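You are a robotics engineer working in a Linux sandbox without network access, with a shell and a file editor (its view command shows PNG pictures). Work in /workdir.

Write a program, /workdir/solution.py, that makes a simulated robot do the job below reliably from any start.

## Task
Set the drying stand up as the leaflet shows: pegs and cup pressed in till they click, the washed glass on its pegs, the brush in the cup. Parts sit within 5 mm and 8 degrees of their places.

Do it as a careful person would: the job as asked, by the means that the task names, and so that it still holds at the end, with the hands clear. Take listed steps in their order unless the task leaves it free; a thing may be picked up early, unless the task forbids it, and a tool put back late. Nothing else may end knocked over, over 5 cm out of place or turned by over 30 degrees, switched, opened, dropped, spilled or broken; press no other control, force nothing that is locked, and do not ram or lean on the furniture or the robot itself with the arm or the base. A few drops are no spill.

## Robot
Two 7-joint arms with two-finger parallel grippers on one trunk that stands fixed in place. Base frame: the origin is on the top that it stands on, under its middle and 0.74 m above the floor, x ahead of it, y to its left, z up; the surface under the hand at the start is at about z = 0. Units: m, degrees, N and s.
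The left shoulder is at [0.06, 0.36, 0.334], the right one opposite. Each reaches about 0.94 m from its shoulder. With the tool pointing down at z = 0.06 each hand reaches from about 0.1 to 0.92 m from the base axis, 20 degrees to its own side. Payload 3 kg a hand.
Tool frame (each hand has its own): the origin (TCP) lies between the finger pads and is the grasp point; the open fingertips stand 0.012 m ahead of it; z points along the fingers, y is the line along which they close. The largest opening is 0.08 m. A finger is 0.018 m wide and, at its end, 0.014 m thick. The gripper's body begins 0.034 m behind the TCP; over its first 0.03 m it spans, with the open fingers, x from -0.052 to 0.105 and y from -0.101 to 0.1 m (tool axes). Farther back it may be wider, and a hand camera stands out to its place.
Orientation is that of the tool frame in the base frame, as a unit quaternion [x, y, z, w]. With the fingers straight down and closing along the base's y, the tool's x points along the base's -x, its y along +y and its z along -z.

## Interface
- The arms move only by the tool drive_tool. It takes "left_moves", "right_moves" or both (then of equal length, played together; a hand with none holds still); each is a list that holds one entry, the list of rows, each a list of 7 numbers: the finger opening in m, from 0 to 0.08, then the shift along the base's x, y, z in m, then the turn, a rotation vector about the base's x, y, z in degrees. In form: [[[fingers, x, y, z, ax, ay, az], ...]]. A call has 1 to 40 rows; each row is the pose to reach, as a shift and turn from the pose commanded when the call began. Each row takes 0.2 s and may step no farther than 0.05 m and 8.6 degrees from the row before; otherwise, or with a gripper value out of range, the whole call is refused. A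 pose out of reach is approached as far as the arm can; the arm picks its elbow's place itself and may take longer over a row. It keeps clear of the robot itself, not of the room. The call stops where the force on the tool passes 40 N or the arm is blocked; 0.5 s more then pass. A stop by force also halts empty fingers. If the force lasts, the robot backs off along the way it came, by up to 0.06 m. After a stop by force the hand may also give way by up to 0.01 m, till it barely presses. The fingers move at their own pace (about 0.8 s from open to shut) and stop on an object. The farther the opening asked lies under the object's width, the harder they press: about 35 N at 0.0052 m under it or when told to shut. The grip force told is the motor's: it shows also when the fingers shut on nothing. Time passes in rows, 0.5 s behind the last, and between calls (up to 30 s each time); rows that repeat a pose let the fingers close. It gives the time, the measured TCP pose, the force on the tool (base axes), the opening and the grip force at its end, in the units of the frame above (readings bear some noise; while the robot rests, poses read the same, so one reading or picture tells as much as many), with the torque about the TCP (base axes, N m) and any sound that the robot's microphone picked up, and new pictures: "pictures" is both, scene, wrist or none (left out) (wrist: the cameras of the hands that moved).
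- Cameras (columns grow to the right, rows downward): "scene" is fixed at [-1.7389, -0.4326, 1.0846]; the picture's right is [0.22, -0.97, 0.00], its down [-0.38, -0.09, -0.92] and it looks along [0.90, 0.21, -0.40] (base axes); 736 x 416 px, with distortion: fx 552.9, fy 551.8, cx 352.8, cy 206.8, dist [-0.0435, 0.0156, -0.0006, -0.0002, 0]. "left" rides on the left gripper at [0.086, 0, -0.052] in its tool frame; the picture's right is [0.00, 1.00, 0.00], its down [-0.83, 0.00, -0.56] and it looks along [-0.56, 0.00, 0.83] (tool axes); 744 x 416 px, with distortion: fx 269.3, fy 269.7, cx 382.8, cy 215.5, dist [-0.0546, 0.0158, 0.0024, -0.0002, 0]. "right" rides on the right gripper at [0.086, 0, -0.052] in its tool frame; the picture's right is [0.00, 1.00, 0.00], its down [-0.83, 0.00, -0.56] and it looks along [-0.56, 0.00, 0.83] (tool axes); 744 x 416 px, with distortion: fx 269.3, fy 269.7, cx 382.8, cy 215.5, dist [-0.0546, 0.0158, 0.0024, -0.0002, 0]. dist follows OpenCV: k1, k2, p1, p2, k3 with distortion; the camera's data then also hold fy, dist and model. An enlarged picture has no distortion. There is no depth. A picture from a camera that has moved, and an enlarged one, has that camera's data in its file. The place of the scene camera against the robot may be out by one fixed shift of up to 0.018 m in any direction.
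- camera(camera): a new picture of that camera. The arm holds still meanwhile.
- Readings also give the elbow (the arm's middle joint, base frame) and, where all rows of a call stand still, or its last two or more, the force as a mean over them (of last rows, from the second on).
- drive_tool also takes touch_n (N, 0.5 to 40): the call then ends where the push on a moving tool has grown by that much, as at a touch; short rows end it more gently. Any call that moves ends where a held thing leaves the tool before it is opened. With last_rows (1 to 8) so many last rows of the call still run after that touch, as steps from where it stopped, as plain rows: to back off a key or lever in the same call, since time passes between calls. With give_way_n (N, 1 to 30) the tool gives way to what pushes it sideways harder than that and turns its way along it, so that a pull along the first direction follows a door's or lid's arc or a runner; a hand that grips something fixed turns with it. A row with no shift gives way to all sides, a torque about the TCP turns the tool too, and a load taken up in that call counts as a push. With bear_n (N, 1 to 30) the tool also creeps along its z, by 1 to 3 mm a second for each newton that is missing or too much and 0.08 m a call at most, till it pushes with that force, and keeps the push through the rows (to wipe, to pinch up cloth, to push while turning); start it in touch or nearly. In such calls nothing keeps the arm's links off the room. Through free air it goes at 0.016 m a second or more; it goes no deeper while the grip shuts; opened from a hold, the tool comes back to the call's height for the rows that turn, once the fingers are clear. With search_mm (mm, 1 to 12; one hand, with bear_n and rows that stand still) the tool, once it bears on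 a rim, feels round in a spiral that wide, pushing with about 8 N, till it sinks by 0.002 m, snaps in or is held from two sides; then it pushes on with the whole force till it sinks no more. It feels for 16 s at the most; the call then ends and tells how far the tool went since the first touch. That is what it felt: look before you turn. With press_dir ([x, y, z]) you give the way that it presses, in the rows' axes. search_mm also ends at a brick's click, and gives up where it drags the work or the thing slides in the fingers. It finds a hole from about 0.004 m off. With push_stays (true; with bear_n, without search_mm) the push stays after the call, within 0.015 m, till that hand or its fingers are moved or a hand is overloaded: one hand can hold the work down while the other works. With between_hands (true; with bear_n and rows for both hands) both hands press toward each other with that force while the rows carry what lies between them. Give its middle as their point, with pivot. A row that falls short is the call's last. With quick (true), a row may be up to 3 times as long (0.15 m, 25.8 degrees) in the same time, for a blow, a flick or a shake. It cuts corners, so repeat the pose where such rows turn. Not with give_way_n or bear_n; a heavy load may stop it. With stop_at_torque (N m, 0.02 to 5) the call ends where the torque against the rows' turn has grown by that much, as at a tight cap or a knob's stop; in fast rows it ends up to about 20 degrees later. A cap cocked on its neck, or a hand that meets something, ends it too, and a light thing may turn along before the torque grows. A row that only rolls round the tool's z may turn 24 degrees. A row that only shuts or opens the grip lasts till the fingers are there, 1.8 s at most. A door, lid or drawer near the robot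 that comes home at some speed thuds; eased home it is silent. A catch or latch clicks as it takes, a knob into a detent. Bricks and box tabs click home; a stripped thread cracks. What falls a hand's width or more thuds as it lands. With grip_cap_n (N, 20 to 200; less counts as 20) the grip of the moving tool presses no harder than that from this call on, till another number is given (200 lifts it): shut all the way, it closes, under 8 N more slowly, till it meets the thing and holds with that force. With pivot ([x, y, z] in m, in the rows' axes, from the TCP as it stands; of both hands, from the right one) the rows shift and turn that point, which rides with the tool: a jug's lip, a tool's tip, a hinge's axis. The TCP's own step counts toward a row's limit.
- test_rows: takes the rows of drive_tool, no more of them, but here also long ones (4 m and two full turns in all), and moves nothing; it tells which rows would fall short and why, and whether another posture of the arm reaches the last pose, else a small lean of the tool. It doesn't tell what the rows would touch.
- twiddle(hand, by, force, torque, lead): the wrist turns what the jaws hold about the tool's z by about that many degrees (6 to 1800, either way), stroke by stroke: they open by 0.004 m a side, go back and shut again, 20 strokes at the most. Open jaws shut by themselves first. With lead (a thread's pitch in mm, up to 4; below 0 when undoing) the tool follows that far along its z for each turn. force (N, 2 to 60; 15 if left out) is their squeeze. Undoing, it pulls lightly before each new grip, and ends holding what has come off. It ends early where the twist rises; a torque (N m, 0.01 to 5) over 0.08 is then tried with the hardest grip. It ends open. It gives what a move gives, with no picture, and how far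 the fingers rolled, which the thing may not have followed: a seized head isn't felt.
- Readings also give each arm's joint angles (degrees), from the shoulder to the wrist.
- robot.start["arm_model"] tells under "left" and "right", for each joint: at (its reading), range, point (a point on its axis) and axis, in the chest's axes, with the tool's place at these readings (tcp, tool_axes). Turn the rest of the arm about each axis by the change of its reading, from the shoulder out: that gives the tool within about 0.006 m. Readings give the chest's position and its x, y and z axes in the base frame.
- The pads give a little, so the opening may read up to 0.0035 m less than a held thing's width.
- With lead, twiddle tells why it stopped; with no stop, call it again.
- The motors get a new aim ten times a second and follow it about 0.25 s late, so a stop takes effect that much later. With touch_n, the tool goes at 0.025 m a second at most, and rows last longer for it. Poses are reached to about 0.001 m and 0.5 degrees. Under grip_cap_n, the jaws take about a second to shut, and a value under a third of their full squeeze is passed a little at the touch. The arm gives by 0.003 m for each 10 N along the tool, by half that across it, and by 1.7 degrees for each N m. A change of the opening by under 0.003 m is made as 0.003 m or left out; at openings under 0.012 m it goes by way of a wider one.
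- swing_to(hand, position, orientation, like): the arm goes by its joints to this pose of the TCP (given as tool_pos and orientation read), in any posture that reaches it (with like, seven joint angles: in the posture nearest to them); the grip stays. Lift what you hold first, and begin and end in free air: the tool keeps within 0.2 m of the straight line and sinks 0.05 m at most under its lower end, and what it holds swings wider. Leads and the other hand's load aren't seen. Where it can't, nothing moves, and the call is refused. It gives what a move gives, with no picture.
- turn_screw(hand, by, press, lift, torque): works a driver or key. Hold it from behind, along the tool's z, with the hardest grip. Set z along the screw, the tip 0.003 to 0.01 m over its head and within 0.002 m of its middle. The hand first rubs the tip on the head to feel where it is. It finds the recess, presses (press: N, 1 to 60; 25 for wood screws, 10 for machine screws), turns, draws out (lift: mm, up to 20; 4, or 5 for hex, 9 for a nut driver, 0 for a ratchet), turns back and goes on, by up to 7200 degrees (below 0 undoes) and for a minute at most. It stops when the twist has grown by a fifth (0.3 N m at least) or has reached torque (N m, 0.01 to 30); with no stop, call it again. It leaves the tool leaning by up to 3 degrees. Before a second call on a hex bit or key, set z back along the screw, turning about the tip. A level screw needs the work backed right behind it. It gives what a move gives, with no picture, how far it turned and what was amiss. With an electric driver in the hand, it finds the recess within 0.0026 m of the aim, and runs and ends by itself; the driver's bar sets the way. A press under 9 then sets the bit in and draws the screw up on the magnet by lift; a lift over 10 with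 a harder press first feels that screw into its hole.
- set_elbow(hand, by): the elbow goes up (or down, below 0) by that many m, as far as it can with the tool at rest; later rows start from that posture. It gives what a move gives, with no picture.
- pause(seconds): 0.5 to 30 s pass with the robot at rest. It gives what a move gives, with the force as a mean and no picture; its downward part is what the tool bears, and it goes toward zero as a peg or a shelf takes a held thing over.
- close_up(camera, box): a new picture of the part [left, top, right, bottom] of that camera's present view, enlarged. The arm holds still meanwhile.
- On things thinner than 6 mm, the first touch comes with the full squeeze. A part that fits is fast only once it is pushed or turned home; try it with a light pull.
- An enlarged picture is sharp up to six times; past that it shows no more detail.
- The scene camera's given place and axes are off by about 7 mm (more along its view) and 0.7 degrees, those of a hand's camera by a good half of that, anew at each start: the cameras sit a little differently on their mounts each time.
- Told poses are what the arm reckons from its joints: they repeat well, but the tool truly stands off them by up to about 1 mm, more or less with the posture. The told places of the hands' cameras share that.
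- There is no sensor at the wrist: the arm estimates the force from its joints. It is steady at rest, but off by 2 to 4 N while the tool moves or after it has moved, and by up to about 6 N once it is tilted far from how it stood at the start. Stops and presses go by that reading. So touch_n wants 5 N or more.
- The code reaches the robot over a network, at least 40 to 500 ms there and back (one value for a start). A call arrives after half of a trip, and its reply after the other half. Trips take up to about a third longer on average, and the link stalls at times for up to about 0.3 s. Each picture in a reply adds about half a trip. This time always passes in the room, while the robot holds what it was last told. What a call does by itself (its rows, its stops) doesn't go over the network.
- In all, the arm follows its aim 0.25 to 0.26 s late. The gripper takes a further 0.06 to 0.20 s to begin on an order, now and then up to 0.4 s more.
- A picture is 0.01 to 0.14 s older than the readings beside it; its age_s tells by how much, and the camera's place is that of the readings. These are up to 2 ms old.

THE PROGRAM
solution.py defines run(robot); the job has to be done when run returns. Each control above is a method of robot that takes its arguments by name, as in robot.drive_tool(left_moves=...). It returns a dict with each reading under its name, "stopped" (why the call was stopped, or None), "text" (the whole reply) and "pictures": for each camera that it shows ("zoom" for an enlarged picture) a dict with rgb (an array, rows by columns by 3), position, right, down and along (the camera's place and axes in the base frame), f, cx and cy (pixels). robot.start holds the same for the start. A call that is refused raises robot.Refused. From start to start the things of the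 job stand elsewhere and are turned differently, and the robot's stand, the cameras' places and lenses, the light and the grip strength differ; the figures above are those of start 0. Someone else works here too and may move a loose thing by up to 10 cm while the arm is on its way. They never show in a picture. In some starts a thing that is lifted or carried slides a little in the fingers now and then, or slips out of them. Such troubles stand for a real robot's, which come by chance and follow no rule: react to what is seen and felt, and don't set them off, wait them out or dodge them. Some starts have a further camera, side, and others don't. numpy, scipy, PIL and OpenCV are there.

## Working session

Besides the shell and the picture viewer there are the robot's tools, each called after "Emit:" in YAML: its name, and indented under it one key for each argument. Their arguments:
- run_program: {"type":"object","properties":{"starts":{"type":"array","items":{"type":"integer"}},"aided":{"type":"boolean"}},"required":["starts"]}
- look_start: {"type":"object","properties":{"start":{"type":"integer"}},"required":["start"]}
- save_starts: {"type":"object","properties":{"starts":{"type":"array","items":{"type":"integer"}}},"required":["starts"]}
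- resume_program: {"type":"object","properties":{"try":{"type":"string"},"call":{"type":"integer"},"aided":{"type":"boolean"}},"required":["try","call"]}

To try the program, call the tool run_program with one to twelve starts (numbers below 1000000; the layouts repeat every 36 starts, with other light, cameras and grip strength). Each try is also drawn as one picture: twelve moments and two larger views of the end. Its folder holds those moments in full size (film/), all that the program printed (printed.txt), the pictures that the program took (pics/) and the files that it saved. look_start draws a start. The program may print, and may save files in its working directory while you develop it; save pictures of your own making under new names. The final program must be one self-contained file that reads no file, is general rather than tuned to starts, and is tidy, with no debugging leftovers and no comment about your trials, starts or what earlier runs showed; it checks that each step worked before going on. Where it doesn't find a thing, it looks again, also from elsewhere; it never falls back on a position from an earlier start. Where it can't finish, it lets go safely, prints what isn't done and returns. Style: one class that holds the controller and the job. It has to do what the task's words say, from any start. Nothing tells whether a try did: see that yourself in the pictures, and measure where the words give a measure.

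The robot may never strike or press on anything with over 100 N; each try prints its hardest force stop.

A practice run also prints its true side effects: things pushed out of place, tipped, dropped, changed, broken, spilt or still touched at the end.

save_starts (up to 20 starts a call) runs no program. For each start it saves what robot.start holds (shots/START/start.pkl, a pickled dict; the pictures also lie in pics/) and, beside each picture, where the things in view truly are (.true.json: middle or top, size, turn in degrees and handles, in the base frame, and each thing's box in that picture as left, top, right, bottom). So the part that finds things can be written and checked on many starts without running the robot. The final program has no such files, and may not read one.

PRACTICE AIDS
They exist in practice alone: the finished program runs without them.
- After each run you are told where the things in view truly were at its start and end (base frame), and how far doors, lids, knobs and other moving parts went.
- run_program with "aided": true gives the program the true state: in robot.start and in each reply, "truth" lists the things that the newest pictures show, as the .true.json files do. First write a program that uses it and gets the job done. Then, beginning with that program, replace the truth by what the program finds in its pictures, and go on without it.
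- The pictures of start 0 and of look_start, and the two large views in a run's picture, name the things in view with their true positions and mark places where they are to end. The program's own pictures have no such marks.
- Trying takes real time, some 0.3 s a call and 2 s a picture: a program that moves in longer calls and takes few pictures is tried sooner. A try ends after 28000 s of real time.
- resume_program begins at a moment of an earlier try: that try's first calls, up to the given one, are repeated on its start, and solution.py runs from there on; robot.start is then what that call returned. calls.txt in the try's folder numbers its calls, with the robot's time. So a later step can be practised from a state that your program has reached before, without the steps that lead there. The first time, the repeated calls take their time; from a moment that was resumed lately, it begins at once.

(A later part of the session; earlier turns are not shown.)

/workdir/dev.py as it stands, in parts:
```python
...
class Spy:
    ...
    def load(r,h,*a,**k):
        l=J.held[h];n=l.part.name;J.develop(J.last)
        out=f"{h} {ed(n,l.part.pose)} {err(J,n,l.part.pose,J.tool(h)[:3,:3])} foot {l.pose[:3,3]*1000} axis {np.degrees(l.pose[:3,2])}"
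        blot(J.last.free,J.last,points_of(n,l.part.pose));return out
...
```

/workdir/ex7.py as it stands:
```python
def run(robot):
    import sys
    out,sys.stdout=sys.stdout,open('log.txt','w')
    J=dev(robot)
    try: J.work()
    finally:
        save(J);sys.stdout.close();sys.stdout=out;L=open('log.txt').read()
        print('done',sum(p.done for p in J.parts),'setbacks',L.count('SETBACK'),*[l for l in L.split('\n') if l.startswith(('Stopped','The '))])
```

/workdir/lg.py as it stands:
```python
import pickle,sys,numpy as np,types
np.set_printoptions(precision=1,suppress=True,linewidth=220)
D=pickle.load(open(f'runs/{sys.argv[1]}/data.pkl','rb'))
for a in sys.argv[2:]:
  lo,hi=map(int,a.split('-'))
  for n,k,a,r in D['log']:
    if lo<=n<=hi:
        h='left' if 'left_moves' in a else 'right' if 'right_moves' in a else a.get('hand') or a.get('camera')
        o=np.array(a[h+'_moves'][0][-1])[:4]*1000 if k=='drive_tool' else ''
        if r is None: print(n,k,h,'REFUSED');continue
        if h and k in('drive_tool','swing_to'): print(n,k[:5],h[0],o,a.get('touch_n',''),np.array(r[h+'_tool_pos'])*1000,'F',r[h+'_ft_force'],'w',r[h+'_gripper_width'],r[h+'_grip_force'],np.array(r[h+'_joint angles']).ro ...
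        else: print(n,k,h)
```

```bash
cd /workdir; cat > tr.py <<'E'
import pickle,sys,numpy as np
D=pickle.load(open(f'runs/{sys.argv[1]}/data.pkl','rb'));key=sys.argv[2];near=np.array(eval(sys.argv[3]));last=None
for v in D['views']:
    for t in v.truth or []:
        if key in t['name'] and np.linalg.norm(np.array(t['centre'][:2])-near)<0.02:
            s=(t['centre'],t['tilt'])
            if s!=last: print(v.call,s,end=' | ');last=s
E
python tr.py 021_start13 yellow 0.321,-0.098; echo; sed -n '/===== purple/,/===== pink/p' runs/021_start13/log.txt | cut -c1-230; python lg.py 021_start13 305-318
```

```text
171 ([0.322, -0.098, 0.108], 0) | 173 ([0.321, -0.098, 0.066], 0) | 178 ([0.321, -0.098, 0.048], 0) | 316 ([0.322, -0.099, 0.049], 3) | 
[294] step ===== purple glass 4 cpu 92 real 904
[294] take right  final=True w=0.015 h=0.043 lean=15 skew=0 cost=0.5 open=0.031 shift=[ 0.1  0.3 65. ] at [ 558.4 -417.1   15.1]
[298] close_on right e0.51 err [-1.2  0.8  2.4] tilt 21.1/0
[302] put right cost 1.2
[305]  SETBACK the purple glass has slid in the right hand
[306] put right cost 1.5
[308]   check_load right e0.94 err [ 3.8  0.2 -2. ] tilt 0.2/8 foot [-1.6  0.2 42.1] axis [  1.2  -0.  -57.3]
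[308]   sight [ 0.3  0.2 -0.2] axis [-0.2 -0.1]
[310]   check_load right e0.96 err [ 4.5  0.1 -1.8] tilt 0.2/9 foot [-1.1 -0.1 42.1] axis [  1.    0.1 -57.3]
   [312] drive right [5] [320.6 -98.6  93.7] F [1.5, -1.1, -0.1] w 0.0136 17.8 
   [313] drive right [8, 4] [ 320.7 -101.9   85.9] F [0.1, 5.3, 6.8] w 0.0136 18.4 the right tool went since the first touch: [-0.0002, -0.0039, -0.0053]
[316]   sits True e0.81 apart 2.2 err [-0.8 -0.  -2.2] tilt 0.8/3
[316] step ===== pink glass 5 cpu 98 real 1029
305 close_up right
306 pause None
307 swing r   [319.6 -99.  151.2] F [-1.2, -1.8, -0.2] w 0.0139 20.8 [ 10 -11  38 161  16  30  33] 
308 close_up right
309 drive r [  0.    0.3   0.6 -28. ] 7 [320.2 -97.8 123. ] F [-0.5, -0.1, 0.4] w 0.0139 20.7 [  8  -5  40 161   9  24  38] 
310 close_up right
311 drive r [ 0.   0.1 -0.4 -1.8] 7 [320. -98. 122.] F [-0.6, -0.8, 0.0] w 0.0139 20.1 [  8  -5  40 162  10  22  38] 
312 drive r [  0.    0.4  -0.1 -43.1] 5 [320.6 -98.6  93.7] F [1.5, -1.1, -0.1] w 0.0136 17.8 [  5   3  38 161  -4  17  47] stopped in row 2 (right hand): the force on the tool changed by as much as was asked; the commanded pose now l
313 drive r [0. 0. 0. 0.]  [ 320.7 -101.9   85.9] F [0.1, 5.3, 6.8] w 0.0136 18.4 [  6   5  36 162  -9  14  52] 
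314 drive r [31.  0.  0.  0.]  [ 320.3 -101.7   86.1] F [0.4, 0.7, 1.0] w 0.0307 0.1 [  6   5  36 162  -9  14  52] 
315 drive r [31.   0.   0.  68.3]  [ 319.3 -103.7  152.4] F [0.7, 0.0, 0.3] w 0.0307 0.1 [ 10 -13  38 162  17  29  34] 
316 close_up right
317 drive l [30.5  0.   0.   0. ]  [477.2 360.3 510.8] F [-0.7, 0.2, -0.2] w 0.0304 0.1 [  1 -25  -1 118   0  87   0] 
318 swing r   [ 319.6 -104.5  202.5] F [-0.3, 0.6, -0.9] w 0.0307 0.0 [ 13 -23  34 160  20  40  31] 
```

```bash
cd /workdir && wc -l src/*.py dev.py ex7.py && cat src/a_head.py src/b_const.py src/c_geom.py
```

```text
   21 src/a_head.py
  133 src/b_const.py
  300 src/c_geom.py
  319 src/d_vis.py
  375 src/e_class.py
  227 src/f_see.py
  249 src/g_job.py
   96 dev.py
    8 ex7.py
 1728 total
"""Sets up the drying stand: pegs and cup clicked in, glass on the pegs, brush in the cup.

Every part is a solid of revolution.  The hand cameras find it by fitting its outline, a
planner picks a grip that serves both for taking it and for putting it in upright, and each
arm move is checked first against a model of the arms, the room and the other parts.
Lengths are in metres, angles in degrees.
"""
from functools import lru_cache
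from itertools import islice
from types import SimpleNamespace as Record

import cv2
import numpy as np
from scipy.ndimage import gaussian_filter1d
from scipy.optimize import least_squares
from scipy.spatial import cKDTree
from scipy.spatial.transform import Rotation

HANDS = ("left", "right")
UP = np.array([0.0, 0.0, 1.0])

# The workplace, in the stand's frame: origin on the table under the middle of the base.
BOARD_TOP, BASE_TOP = 0.011, 0.031
BOARD = ((-0.15, -0.36, -0.1), (0.37, 0.36, BOARD_TOP))
BASE = ((-0.07, -0.115, -0.1), (0.07, 0.115, BASE_TOP))
NEXT_TABLE = ((-0.3, 0.72, -0.1), (0.5, 2.0, 0.3))
LEAFLET_FOOT, LEAFLET_LEAN, LEAFLET_HALF, LEAFLET_TOP = 0.168, 35.0, 0.212, 0.278
BACK_WALL, SIDE_WALL = 0.39, -0.64
SOCKETS = np.array([(x, y, BASE_TOP) for x in (0.034, -0.034) for y in (0.075, 0.0, -0.075)])
HOLE_RADIUS, RING_RADIUS = 0.005, 0.0085
BRUSH_HOLDER = (-0.08, -0.19, 0.0135, 0.041)
HOLDERS = [BRUSH_HOLDER] + [(x, y, 0.012, 0.028) for x in (-0.08, 0.02, 0.115) for y in (0.19, 0.3)]


def kind(colour, steps, holds, takes, pinches, flat, propped):
    """A kind of part, from sizes in mm.

    steps are the (top, radius) of its cylinders from the foot up.  holds and takes are the (height, width) of
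    places to grip it across: for putting it in, and for picking it up.  pinches are the (height, width, distance
    from the axis) of places to grip it lengthwise.  It rests at the angles flat from upright on a flat top,
    and at the angles propped on an edge or in a holder.
    """
    tops, radii = np.array([(0, 0)] + steps + [(0, 0)]).T
    outline, chamfer = [], 1.0 if colour in ("white", "yellow", "black") else 0.7
    for i in range(1, len(steps) + 1):
        for z, neighbour, way in ((tops[i - 1], radii[i - 1], 1), (tops[i], radii[i + 1], -1)):
            cut = [(z, radii[i] - chamfer), (z + way * chamfer, radii[i])]
            outline += cut[::way] if neighbour < radii[i] - chamfer else [(z, radii[i])]
    core = np.average((tops[:-2] + tops[1:-1]) / 2, weights=np.diff(tops[:-1]) * radii[1:-1] ** 2)
    return Record(colour=colour, outline=np.array(outline) / 1000, length=tops.max() / 1000, core=core / 1000,
                  sections=np.array([(-radii[1:-1], tops[:-2]), (radii[1:-1], tops[1:-1])]).swapaxes(1, 2) / 1000,
                  holds=np.array(holds) / 1000, takes=np.array(takes) / 1000, pinches=np.array(pinches) / 1000,
                  flat=flat, tilts=flat + propped)


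KINDS = {
    "long peg": kind("white", [(13, 5), (23, 19), (94, 3.5)], [(72, 7), (55, 7)], [(18, 38), (36, 7), (55, 7)],
                     [(18, 10, 16)], (102,), (0, 43, 90, 112)),
    "short peg": kind("yellow", [(13, 5), (23, 19), (58.3, 3.5)], [(42, 7), (48, 7)], [(18, 38), (36, 7), (48, 7)],
                      [(18, 10, 16)], (90,), (0, 43, 70, 113)),
    "cup": kind("black", [(13, 5), (59, 13.5)], [(47, 27), (52, 27)], [(23, 27), (36, 27), (50, 27)],
                [(29.5, 59, 0)], (90,), (0, 65, 108, 180)),
    "brush": kind("red", [(75, 6.9), (93.5, 1.1), (127, 6.8)], [(107, 14), (64, 14)], [(45, 14), (20, 14)],
                  [], (90,), (0, 80, 100)),
    "green glass": kind("green", [(24.4, 12.1), (92, 7.8)], [(70, 16), (82, 16)], [(38, 16), (13, 25), (62, 16)],
                        [], (0, 94), (25, 80)),
    "blue glass": kind("blue", [(8, 15.6), (66, 10.7), (86, 8.7)], [(78, 18), (57, 22)], [(36, 22), (22, 22), (54, 22)],
                       [], (0, 94), (25, 80)),
    "orange glass": kind("orange", [(18, 14.8), (27.5, 11.5), (48, 7.1)], [(40, 14.5)], [(10, 30), (42, 14.5)],
                         [(24, 48, 0)], (0, 90), (25, 70, 105)),
    "purple glass": kind("purple", [(26, 12.3), (50, 7.3)], [(40, 15)], [(14, 25), (42, 15)],
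                         [(25, 50, 0)], (0, 90), (25, 70, 102)),
    "pink glass": kind("pink", [(11, 17.1), (24.3, 11), (45, 7)], [(37, 14.5)], [(7, 35), (39, 14.5)],
                       [(22.5, 45, 0)], (0, 106), (25, 70, 90)),
}

# Colours, once the board has its own: hue, spread of hue, and the strengths at which they begin, are sure and end.
BOARD_COLOUR = np.array([0.88, 1.0, 1.17])
OPPONENTS = np.array([(1 / 3, 1 / 3, 1 / 3), (0.866, -0.866, 0), (0.5, 0.5, -1)])
PAINTS = {"yellow": (10, 10, 0.3, 0.55, 2), "red": (60, 10, 0.6, 0.8, 2)}
TINTS = {"orange": (28, 11, 0.15, 0.32, 1.2), "pink": (76, 22, 0.08, 0.18, 0.6), "purple": (146, 22, 0.08, 0.2, 2),
         "blue": (191, 14, 0.14, 0.3, 2), "green": (303, 38, 0.07, 0.18, 2)}

# How like a part a match has to be to count, to be acted on and to end the search.
LIKELY, SURE, CERTAIN = 0.3, 0.45, 0.6

# How much of a contour lies on edges where a part shows, and where it shows plainly.
EDGED, PLAIN = 0.55, 0.8

# The moves allowed for one step, the setbacks after which a held part is put down, and the cost of doing so.
ROUNDS, TRIES, DETOUR = 30, 4, 9.0

# Rounds of views over the workplace: the points looked at on either side of the base, and from how far.
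SURVEYS = [[(x, side * y, distance) for side in (-1, 1) for x, y in points] for points, distance in (
    (((0.06, 0.3), (-0.15, 0.2)), 0.36),
    (((0.09, 0.08), (0.14, 0.34), (-0.02, 0.46), (-0.08, 0.27), (-0.2, 0.17), (-0.15, 0.04)), 0.28))]

# The leaflet's steps in their order: the part and its socket; then the height of each kind's foot once it is home.
STEPS = (("long peg", 0), ("long peg", 2), ("cup", 1), ("short peg", 3), ("short peg", 4), ("short peg", 5),
         ("green glass", 0), ("blue glass", 2), ("brush", 1), ("orange glass", 3), ("purple glass", 4), ("pink glass", 5))
SEATS = dict.fromkeys(KINDS, 0.010) | {"long peg": -0.013, "short peg": -0.013, "cup": -0.013, "brush": 0.004}

# The arm: modified Denavit-Hartenberg links (a, d, alpha), and how readings map to their angles.
LINKS = ((0, 0.333, 0), (0, 0, -90), (0, 0.316, 90), (0.0825, 0, 90), (-0.0825, 0.384, -90),
         (0, 0, 90), (0.088, 0, 90))
TOOL_LENGTH, TOOL_TURN = 0.207, 135.0
ARM_FOOT = {"left": np.array([0.06, 0.36, 0.001]), "right": np.array([0.06, -0.36, 0.001])}
JOINT_SIGN = {"left": np.array([-1, 1, -1, -1, -1, -1, -1]), "right": np.array([1, 1, 1, -1, 1, -1, 1])}
JOINT_ZERO = np.array([0, 0, 0, 0, 0, 180, 45])
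JOINT_LOW = np.array([-164, -99, -164, 6, -164, -33, -209])
JOINT_HIGH = np.array([164, 99, 164, 174, 164, 179, 119])
JOINT_EASY = np.array([0, 0, 0, 125, 0, 60, -45])
JOINT_WEIGHT = np.array([0.6, 0.6, 0.8, 0.5, 0.5, 0.5, 0.08])
JOINT_SWEEP = np.array([1, 1, 1, 1, 0.6, 0.6, 0.3])
PARKED = np.array([0, -25, 0, 118, 0, 87, 0])

# Balls that cover the links (link, x, y, z, radius), and those of the fixed bodies.
ARM_BALLS = np.array([
    (0, 0, 0, -0.17, 0.06), (0, 0, 0, -0.12, 0.06), (0, 0, -0.03, -0.06, 0.06), (0, 0, -0.03, 0, 0.06),
    (0, 0, -0.075, 0, 0.06), (1, 0, 0, 0.03, 0.06), (1, 0, 0, 0.075, 0.06), (1, 0, -0.06, 0.03, 0.06),
    (1, 0, -0.12, 0, 0.06), (1, 0, -0.17, 0, 0.06), (2, 0, 0, -0.1, 0.06), (2, 0, 0, -0.06, 0.055),
    (2, 0.08, 0.06, 0, 0.055), (2, 0.08, 0.02, 0, 0.055), (3, 0, 0, 0.02, 0.055), (3, 0, 0, 0.06, 0.055),
    (3, -0.08, 0.06, 0, 0.055), (3, -0.08, 0.095, 0, 0.06), (4, 0, 0, -0.22, 0.06), (4, 0, 0.05, -0.18, 0.05),
    (4, 0, 0.08, -0.14, 0.035), (4, 0, 0.09, -0.08, 0.035), (4, 0, 0.075, 0, 0.055), (4, 0, 0.04, 0, 0.055),
    (5, 0, 0, 0.005, 0.052), (5, 0.088, 0.035, 0, 0.052), (5, 0.088, -0.01, 0, 0.052), (6, 0, 0, 0.07, 0.05)])
FOREARM = 18
HAND_BALLS = np.array([(0, y, -0.07, 0.04) for y in (-0.075, -0.025, 0.025, 0.075)] + [
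    (0.093, 0, -0.065, 0.025), (-0.04, 0, -0.062, 0.025), (0, -0.045, -0.01, 0.025),
    (0, 0.045, -0.01, 0.025), (0, 0, -0.01, 0.025), (0, -0.065, -0.13, 0.03), (0, 0.065, -0.13, 0.03)])
FOOT_BALLS = np.array([(0, 0, 0.03, 0.098), (0, 0, 0.125, 0.088), (-0.075, 0, 0.045, 0.075),
                       (-0.02, 0.06, 0, 0.04), (-0.02, -0.06, 0, 0.04), (-0.1, 0.06, 0, 0.04), (-0.1, -0.06, 0, 0.04)])
MAST_BALLS = np.array([(0, 0, 0.02, 0.058), (0, 0, 0.065, 0.055), (0.05, 0, 0.1, 0.035), (-0.08, 0, 0.1, 0.04),
                       (-0.13, 0, 0.9, 0.08)] + [(0.011 - 0.21 * z, 0, z, 0.04) for z in np.arange(0.12, 0.85, 0.05)])
FIXED_BALLS = np.concatenate([MAST_BALLS] + [FOOT_BALLS + np.r_[foot, 0] for foot in ARM_FOOT.values()])
FIXED = FIXED_BALLS[:, :3], FIXED_BALLS[:, 3]
FOOT_HULL = np.array([(x, side * y, z) for side in (1, -1) for x, y, z in (
    (0.075, 0.025, 0), (0.058, 0.06, 0), (0.03, 0.1, 0), (0.03, 0.1, 0.02), (-0.16, 0.1, 0), (-0.16, 0.1, 0.02),
    (0.06, 0.025, 0.14), (0.025, 0.06, 0.14), (-0.1, 0.05, 0.14))])
SPOKES = np.array([(x, y, z) for x in (-1, 0, 1) for y in (-1, 0, 1) for z in (-1, 0, 1) if x or y or z], float)

# Boxes (low corner, high corner) that cover the hand in the tool frame, and the left finger's.
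HAND_BOXES = np.array([
    ((-0.02, -0.101, -0.11), (0.02, 0.101, -0.034)), ((-0.052, -0.018, -0.082), (-0.02, 0.018, -0.044)),
    ((0.076, -0.022, -0.083), (0.108, 0.022, -0.048)), ((0.02, -0.008, -0.098), (0.08, 0.008, -0.068)),
    ((-0.032, -0.032, -0.11), (0.032, 0.032, -0.09)), ((-0.044, -0.044, -0.16), (0.044, 0.044, -0.106)),
    ((-0.022, -0.1, -0.15), (0.022, 0.1, -0.11))])
FINGER_BOXES = np.array([((-0.009, 0, -0.006), (0.009, 0.014, 0.012)),
                         ((-0.0105, 0.002, -0.034), (0.0105, 0.026, -0.006))])
PAD_MIDDLE = 0.003
OPEN, SPARE, EMPTY = 0.08, 0.016, 0.002
CAMERA_AT = np.array([0.086, 0.0, -0.052])
CAMERA_LEAN = 34.3


def unit(v):
    return v / np.maximum(np.linalg.norm(v, axis=-1, keepdims=True), 1e-12)


def angle(a, b):
    return np.degrees(np.arccos(np.clip(np.sum(unit(a) * unit(b), -1), -1, 1)))


def turn(axis, degrees):
    """Rotation matrices about coordinate axis 0, 1 or 2."""
    c, s = np.cos(np.radians(degrees)), np.sin(np.radians(degrees))
    i, j = (axis + 1) % 3, (axis + 2) % 3
    m = np.zeros(np.shape(c) + (3, 3))
    m[..., axis, axis] = 1
    m[..., i, i], m[..., i, j], m[..., j, i], m[..., j, j] = c, -s, s, c
    return m


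def frame(axes=np.eye(3), origin=(0, 0, 0)):
    pose = np.zeros(np.broadcast_shapes(np.shape(axes)[:-2], np.shape(origin)[:-1]) + (4, 4))
    pose[..., :3, :3], pose[..., :3, 3], pose[..., 3, 3] = axes, origin, 1
    return pose


def moved(pose, shift):
    return frame(pose[..., :3, :3], pose[..., :3, 3] + shift)


def into(pose, points):
    """Points given in a frame, expressed in that frame's parent."""
    return points @ np.swapaxes(pose[..., :3, :3], -1, -2) + pose[..., None, :3, 3]


def out_of(pose, points):
    return (points - pose[..., None, :3, 3]) @ pose[..., :3, :3]


def axis_frame(foot, axis):
    """A frame with z along the axis and y level."""
    axis = unit(np.asarray(axis, float))
    y = unit(np.cross(UP, axis)) if abs(axis[2]) < 0.9 else unit(np.cross(axis, (1.0, 0, 0)))
    return frame(np.column_stack([np.cross(y, axis), y, axis]), foot)


def pose_gap(a, b):
    """The shift and the rotation vector that take pose a to pose b."""
    return b[:3, 3] - a[:3, 3], Rotation.from_matrix(b[:3, :3] @ a[:3, :3].T).as_rotvec(degrees=True)


def box_distance(points, low, high):
    d = np.maximum(np.subtract(low, points), points - high)
    return np.linalg.norm(np.maximum(d, 0), axis=-1) + np.minimum(d.max(-1), 0)


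def ball_gap(a, a_radii, b, b_radii):
    """The least gap between two sets of balls, for each leading index."""
    square = (a * a).sum(-1)[..., None] + (b * b).sum(-1)[..., None, :] - 2 * a @ np.swapaxes(b, -1, -2)
    return (np.sqrt(np.maximum(square, 0)) - a_radii[:, None] - b_radii).min((-1, -2))


def surface_points(outline, spacing):
    """Points spread over a solid of revolution about z."""
    outline, points = np.vstack([(outline[0][0], 0), outline, (outline[-1][0], 0)]), []
    for a, b in zip(outline[:-1], outline[1:]):
        for z, r in np.linspace(a, b, max(1, round(np.linalg.norm(b - a) / spacing)), endpoint=False):
            t = np.linspace(0, 2 * np.pi, max(4, round(2 * np.pi * r / spacing)), endpoint=False)
            points.append(np.column_stack([r * np.cos(t), r * np.sin(t), np.full_like(t, z)]))
    return np.concatenate(points)


@lru_cache
def skin(name, spacing=0.007):
    return surface_points(KINDS[name].outline, spacing)


def part_distance(name, points):
    """How far points, given in a part's frame, are from that part; 0 inside it."""
    section = np.stack([np.hypot(points[..., 0], points[..., 1]), points[..., 2]], -1)
    return np.maximum(box_distance(section[..., None, :], *KINDS[name].sections).min(-1), 0)


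@lru_cache
def holder_points():
    return np.concatenate([surface_points([(BOARD_TOP, r), (top, r)], 0.007) + (x, y, 0) for x, y, r, top in HOLDERS])


def hand_boxes(opening):
    left = FINGER_BOXES + (0, opening / 2, 0)
    return np.concatenate([HAND_BOXES, left, np.sort(left * (1, -1, 1), axis=1)])


def box_edge_points(boxes):
    share = np.array([(x, y, z) for x in (0, 1) for y in (0, 0.25, 0.5, 0.75, 1) for z in (0, 1)])
    return (boxes[:, None, 0] * (1 - share) + boxes[:, None, 1] * share).reshape(-1, 3)


def link_frames(hand, joints):
    """The frames of the seven links and of the tool, for joint readings (..., 7)."""
    q = np.asarray(joints, float) * JOINT_SIGN[hand] + JOINT_ZERO
    pose, frames = frame(origin=ARM_FOOT[hand]), []
    for i, (a, d, alpha) in enumerate(LINKS):
        twist = turn(0, alpha)
        pose = pose @ frame(twist @ turn(2, q[..., i]), twist @ (a, 0, d))
        frames.append(pose)
    return np.stack(frames + [pose @ frame(turn(2, TOOL_TURN), (0, 0, TOOL_LENGTH))], -3)


def arm_balls(frames):
    """Middles of the balls that cover an arm and its hand, and their radii."""
    link = ARM_BALLS[:, 0].astype(int)
    arm = [into(frames[..., i, :, :], ARM_BALLS[link == i, 1:4]) for i in range(7)]
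    balls = np.concatenate(arm + [into(frames[..., 7, :, :], HAND_BALLS[:, :3])], -2)
    return balls, np.r_[ARM_BALLS[:, 4], HAND_BALLS[:, 3]]


def posture_gap(hand, a, b):
    """How far the links of an arm at the joint readings a are from where they are at b, at the most."""
    return np.linalg.norm((link_frames(hand, a) - link_frames(hand, b))[:, :3, 3], axis=1).max()


def joint_room(joints):
    return np.minimum(joints - JOINT_LOW, JOINT_HIGH - joints).min(-1)


def postures(hand, poses, step=8.0):
    """All joint readings that reach the tool poses, sampled over the last joint, and their pose index."""
    last = np.arange(JOINT_LOW[6] + 4, JOINT_HIGH[6] - 3, step) * JOINT_SIGN[hand][6] + JOINT_ZERO[6]
    index, q7 = np.repeat(np.arange(len(poses)), len(last)), np.tile(last, len(poses))
    axes6 = poses[index, :3, :3] @ turn(2, -TOOL_TURN - q7) @ turn(0, -90)
    wrist = poses[index, :3, 3] - TOOL_LENGTH * poses[index, :3, 2] - LINKS[6][0] * axes6[:, :, 0]
    v = np.einsum("nij,ni->nj", axes6, ARM_FOOT[hand] + LINKS[0][1] * UP - wrist)
    upper, fore = complex(-LINKS[3][0], -LINKS[2][1]), complex(LINKS[4][0], LINKS[4][1])
    with np.errstate(invalid="ignore"):
        bend = np.arccos((abs(upper) ** 2 + abs(fore) ** 2 - (v * v).sum(1)) / (2 * abs(upper) * abs(fore)))
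        q4 = bend + np.angle(upper) - np.angle(fore)
        v4 = upper * np.exp(-1j * q4) - fore
        roll = np.arcsin(v[:, 2] / v4.real)
    ok = np.isfinite(roll)
    index, q7, axes6, v, q4, v4, roll = (x[ok] for x in (index, q7, axes6, v, np.degrees(q4), v4, roll))
    found = []
    for q5 in (roll, np.pi - roll):
        q6 = np.degrees(np.arctan2(v4.imag, v4.real * np.cos(q5)) - np.arctan2(v[:, 1], v[:, 0]))
        q5 = np.degrees(q5)
        m = axes6 @ turn(2, -q6) @ turn(0, -90) @ turn(2, -q5) @ turn(0, 90) @ turn(2, -q4) @ turn(0, -90)
        for s in (1, -1):
            shoulder = np.degrees([np.arctan2(s * m[:, 1, 2], s * m[:, 0, 2]), s * np.arccos(np.clip(m[:, 2, 2], -1, 1)),
                                   np.arctan2(s * m[:, 2, 1], -s * m[:, 2, 0])])
            found.append(np.column_stack([*shoulder, q4, q5, q6, q7]))
    joints = (np.concatenate(found) - JOINT_ZERO) * JOINT_SIGN[hand]
    joints = (joints - JOINT_LOW) % 360 + JOINT_LOW
    ok = joint_room(joints) > 3
    return joints[ok], np.tile(index, 4)[ok]


def straight_path(hand, joints, goal):
    """The joint readings along a straight tool move with the least joint motion, as the arm makes it."""
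    joints = np.array(joints, float)
    start = link_frames(hand, joints)[7]
    shift, spin = pose_gap(start, goal)
    count = int(max(np.linalg.norm(shift) / 0.01, np.linalg.norm(spin) / 4)) + 1
    path = [joints]
    for t in np.arange(1, count + 1) / count:
        aim = frame(Rotation.from_rotvec(spin * t, degrees=True).as_matrix() @ start[:3, :3], start[:3, 3] + shift * t)
        for _ in range(3):
            frames = link_frames(hand, joints)
            axes = frames[:7, :3, 2] * JOINT_SIGN[hand][:, None]
            jacobian = np.hstack([np.cross(axes, frames[7, :3, 3] - frames[:7, :3, 3]), axes]).T
            miss, twist = pose_gap(frames[7], aim)
            error = np.r_[miss, np.radians(twist)]
            joints = joints + np.degrees(jacobian.T @ np.linalg.solve(jacobian @ jacobian.T + 1e-5 * np.eye(6), error))
        if np.linalg.norm(error) > 1e-3 or np.abs(joints - path[-1]).max() > 15:
            return None
        path.append(joints)


def joint_line(a, b):
    return np.linspace(a, b, int(np.abs((b - a) * JOINT_SWEEP).max() / 2) + 2)


def swings(hand, a, b):
    """The corners that cut a stretch in joint space into swings along which the tool stays near a straight line."""
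    tips = link_frames(hand, joint_line(a, b))[:, 7, :3, 3]
    stray = np.linalg.norm(tips - np.linspace(tips[0], tips[-1], len(tips)), axis=1).max()
    if stray < 0.12 and tips[:, 2].min() > min(tips[0, 2], tips[-1, 2]) - 0.025 and np.abs(b - a)[:6].max() < 80:
        return [b] if np.abs(b - a).max() > 0.3 else []
    return swings(hand, a, (a + b) / 2) + swings(hand, (a + b) / 2, b)


def make_grip(pose, width, cost=0.0, skew=0, span=None):
    """A grip: the tool's pose in the part's frame, and the part's width between the pads.

    A skewed grip comes in turned about the fingers' length and has to span more; the pads turn the part as they shut.
    """
    return Record(pose=pose, width=width, cost=cost, skew=skew, span=span or width)


def hand_gaps(points, pose, opening):
    """How far each point is from the hand's body and from its fingers."""
    boxes = hand_boxes(opening)
    gaps = box_distance(out_of(pose, points)[:, None], boxes[:, 0], boxes[:, 1])
    return gaps[:, :len(HAND_BOXES)].min(1), gaps[:, len(HAND_BOXES):].min(1)


def cross_grips(name, places, leans, depths):
    """The grips across a kind of part at which neither fingers nor hand meet the rest of it, with their leans."""
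    points = skin(name, 0.003)
    for rank, (height, width) in enumerate(places):
        wider = np.hypot(points[:, 0], points[:, 1]) > width / 2 + 0.0003
        for lean, depth in zip(*combinations(leans, depths)):
            axes = turn(1, lean + 180)
            pose = frame(axes, height * UP - (PAD_MIDDLE - depth) * axes[:, 2])
            body, fingers = hand_gaps(points, pose, width)
            if body.min() > 0.004 and fingers[wider].min(initial=1) > 0.0015:
                yield lean, make_grip(pose, width, (depth / 0.004) ** 2 + 0.7 * rank)


@lru_cache
def putting_grips(name):
    """The grips from above, by which a part can be put in."""
    return [make_grip(grip.pose, grip.width, grip.cost + (lean / 30) ** 2)
            for lean, grip in cross_grips(name, KINDS[name].holds, range(-60, 61, 15), [0.0])]


@lru_cache
def square_grips(name):
    """All grips that come in square to a part: across it, or lengthwise."""
    shape = KINDS[name]
    found = [make_grip(grip.pose, grip.width, grip.cost + min(((abs(lean) - 90) / 50) ** 2, 1) + (lean > 0))
             for lean, grip in cross_grips(name, shape.takes, range(-180, 180, 15), (0, 0.004, -0.003, -0.0055))]
    return found + [make_grip(frame(turn(1, -90) @ turn(2, flip), (PAD_MIDDLE + aside, 0, height)), width, 2.5)
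                    for height, width, aside in shape.pinches for flip in (90, -90)]


@lru_cache
def passing_grips(name):
    """The grips that leave the other hand room to take the part over."""
    rolls = frame(turn(2, np.arange(0, 360, 90)))
    return [grip for grip in square_grips(name) if any(
        passing_gap(grip, rolls @ way.pose, way.width).max() > 0.003 for way in putting_grips(name))]


@lru_cache
def lifting_grips(name):
    """The grips that serve at least for moving a part elsewhere: anywhere along it, and skewed ones too."""
    shape = KINDS[name]
    places = [(height, 2 * high[0]) for low, high in zip(*shape.sections) if high[0] > 0.003
              for height in np.linspace(low[1], high[1], int((high[1] - low[1]) / 0.014) + 3)[1:-1]]
    found = list(square_grips(name))
    for place in places:
        for lean, grip in cross_grips(name, [place], range(-180, 180, 15), (0, -0.003, -0.0055)):
            for skew in (0, -15, 15, -30, 30, -45, 45) if 40 < abs(lean) < 140 else (0,):
                spans = (span for span in np.arange(grip.width, OPEN - 0.006, 0.004) if not skew
                         or np.min(hand_gaps(skin(name, 0.004), grip.pose @ frame(turn(2, skew)), span)) > 0)
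                if span := next(spans, None):
                    cost = grip.cost + 1 + abs(skew) / 10 + abs(place[0] - shape.core) / 0.02
                    found.append(make_grip(grip.pose, grip.width, cost, skew, span))
    return found


def hands_gap(a, a_opening, b, b_opening):
    """The least gap between a hand at poses a and the other at poses b, along the axes that can part their boxes."""
    between = np.linalg.inv(a) @ b
    theirs = np.swapaxes(between[..., :3, :3], -1, -2)
    ours = np.broadcast_to(np.eye(3), theirs.shape)
    axes = np.concatenate([ours, theirs] + [unit(np.cross(axis, theirs)) for axis in np.eye(3)], -2)
    spans = []
    for pose, opening in ((frame(), a_opening), (between, b_opening)):
        boxes = hand_boxes(opening)
        middles = axes @ np.swapaxes(into(pose, boxes.mean(1)), -1, -2)
        spans += [middles, np.abs(axes @ pose[..., :3, :3]) @ np.ptp(boxes, axis=1).T / 2]
    gaps = np.abs(spans[0][..., None] - spans[2][..., None, :]) - spans[1][..., None] - spans[3][..., None, :]
    return gaps.max(-3).min((-1, -2))


def passing_gap(give, hold, width):
    """The least gap between the hands while one comes to the poses hold and shuts, and the other opens and leaves."""
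    steps = (0, 0.01, 0.025, 0.05)
    return np.min([hands_gap(give.pose, give.width, moved(hold, step * UP), width + SPARE) for step in steps]
                  + [hands_gap(backed(give.pose, step), give.width + SPARE, hold, width) for step in steps]
                  + [hands_gap(give.pose, give.width, hold, width)], 0)


def ways_in(stance):
    """Where a hand may come from to a part that rests: from above or aslant in the plane of its pads, far or near."""
    across = stance.pose[:3, 1]
    up = unit(UP - across * across[2])
    return [length * unit(up + slant * np.cross(up, across)) for length in (0.065, 0.04) for slant in (0, 0.35, -0.35, 0.8, -0.8)]


def backed(pose, distance):
    return moved(pose, -distance * pose[..., :3, 2])


def other_hand(hand):
    return HANDS[hand == "left"]


def combinations(*values):
    return [grid.ravel() for grid in np.meshgrid(*values, indexing="ij")]
```

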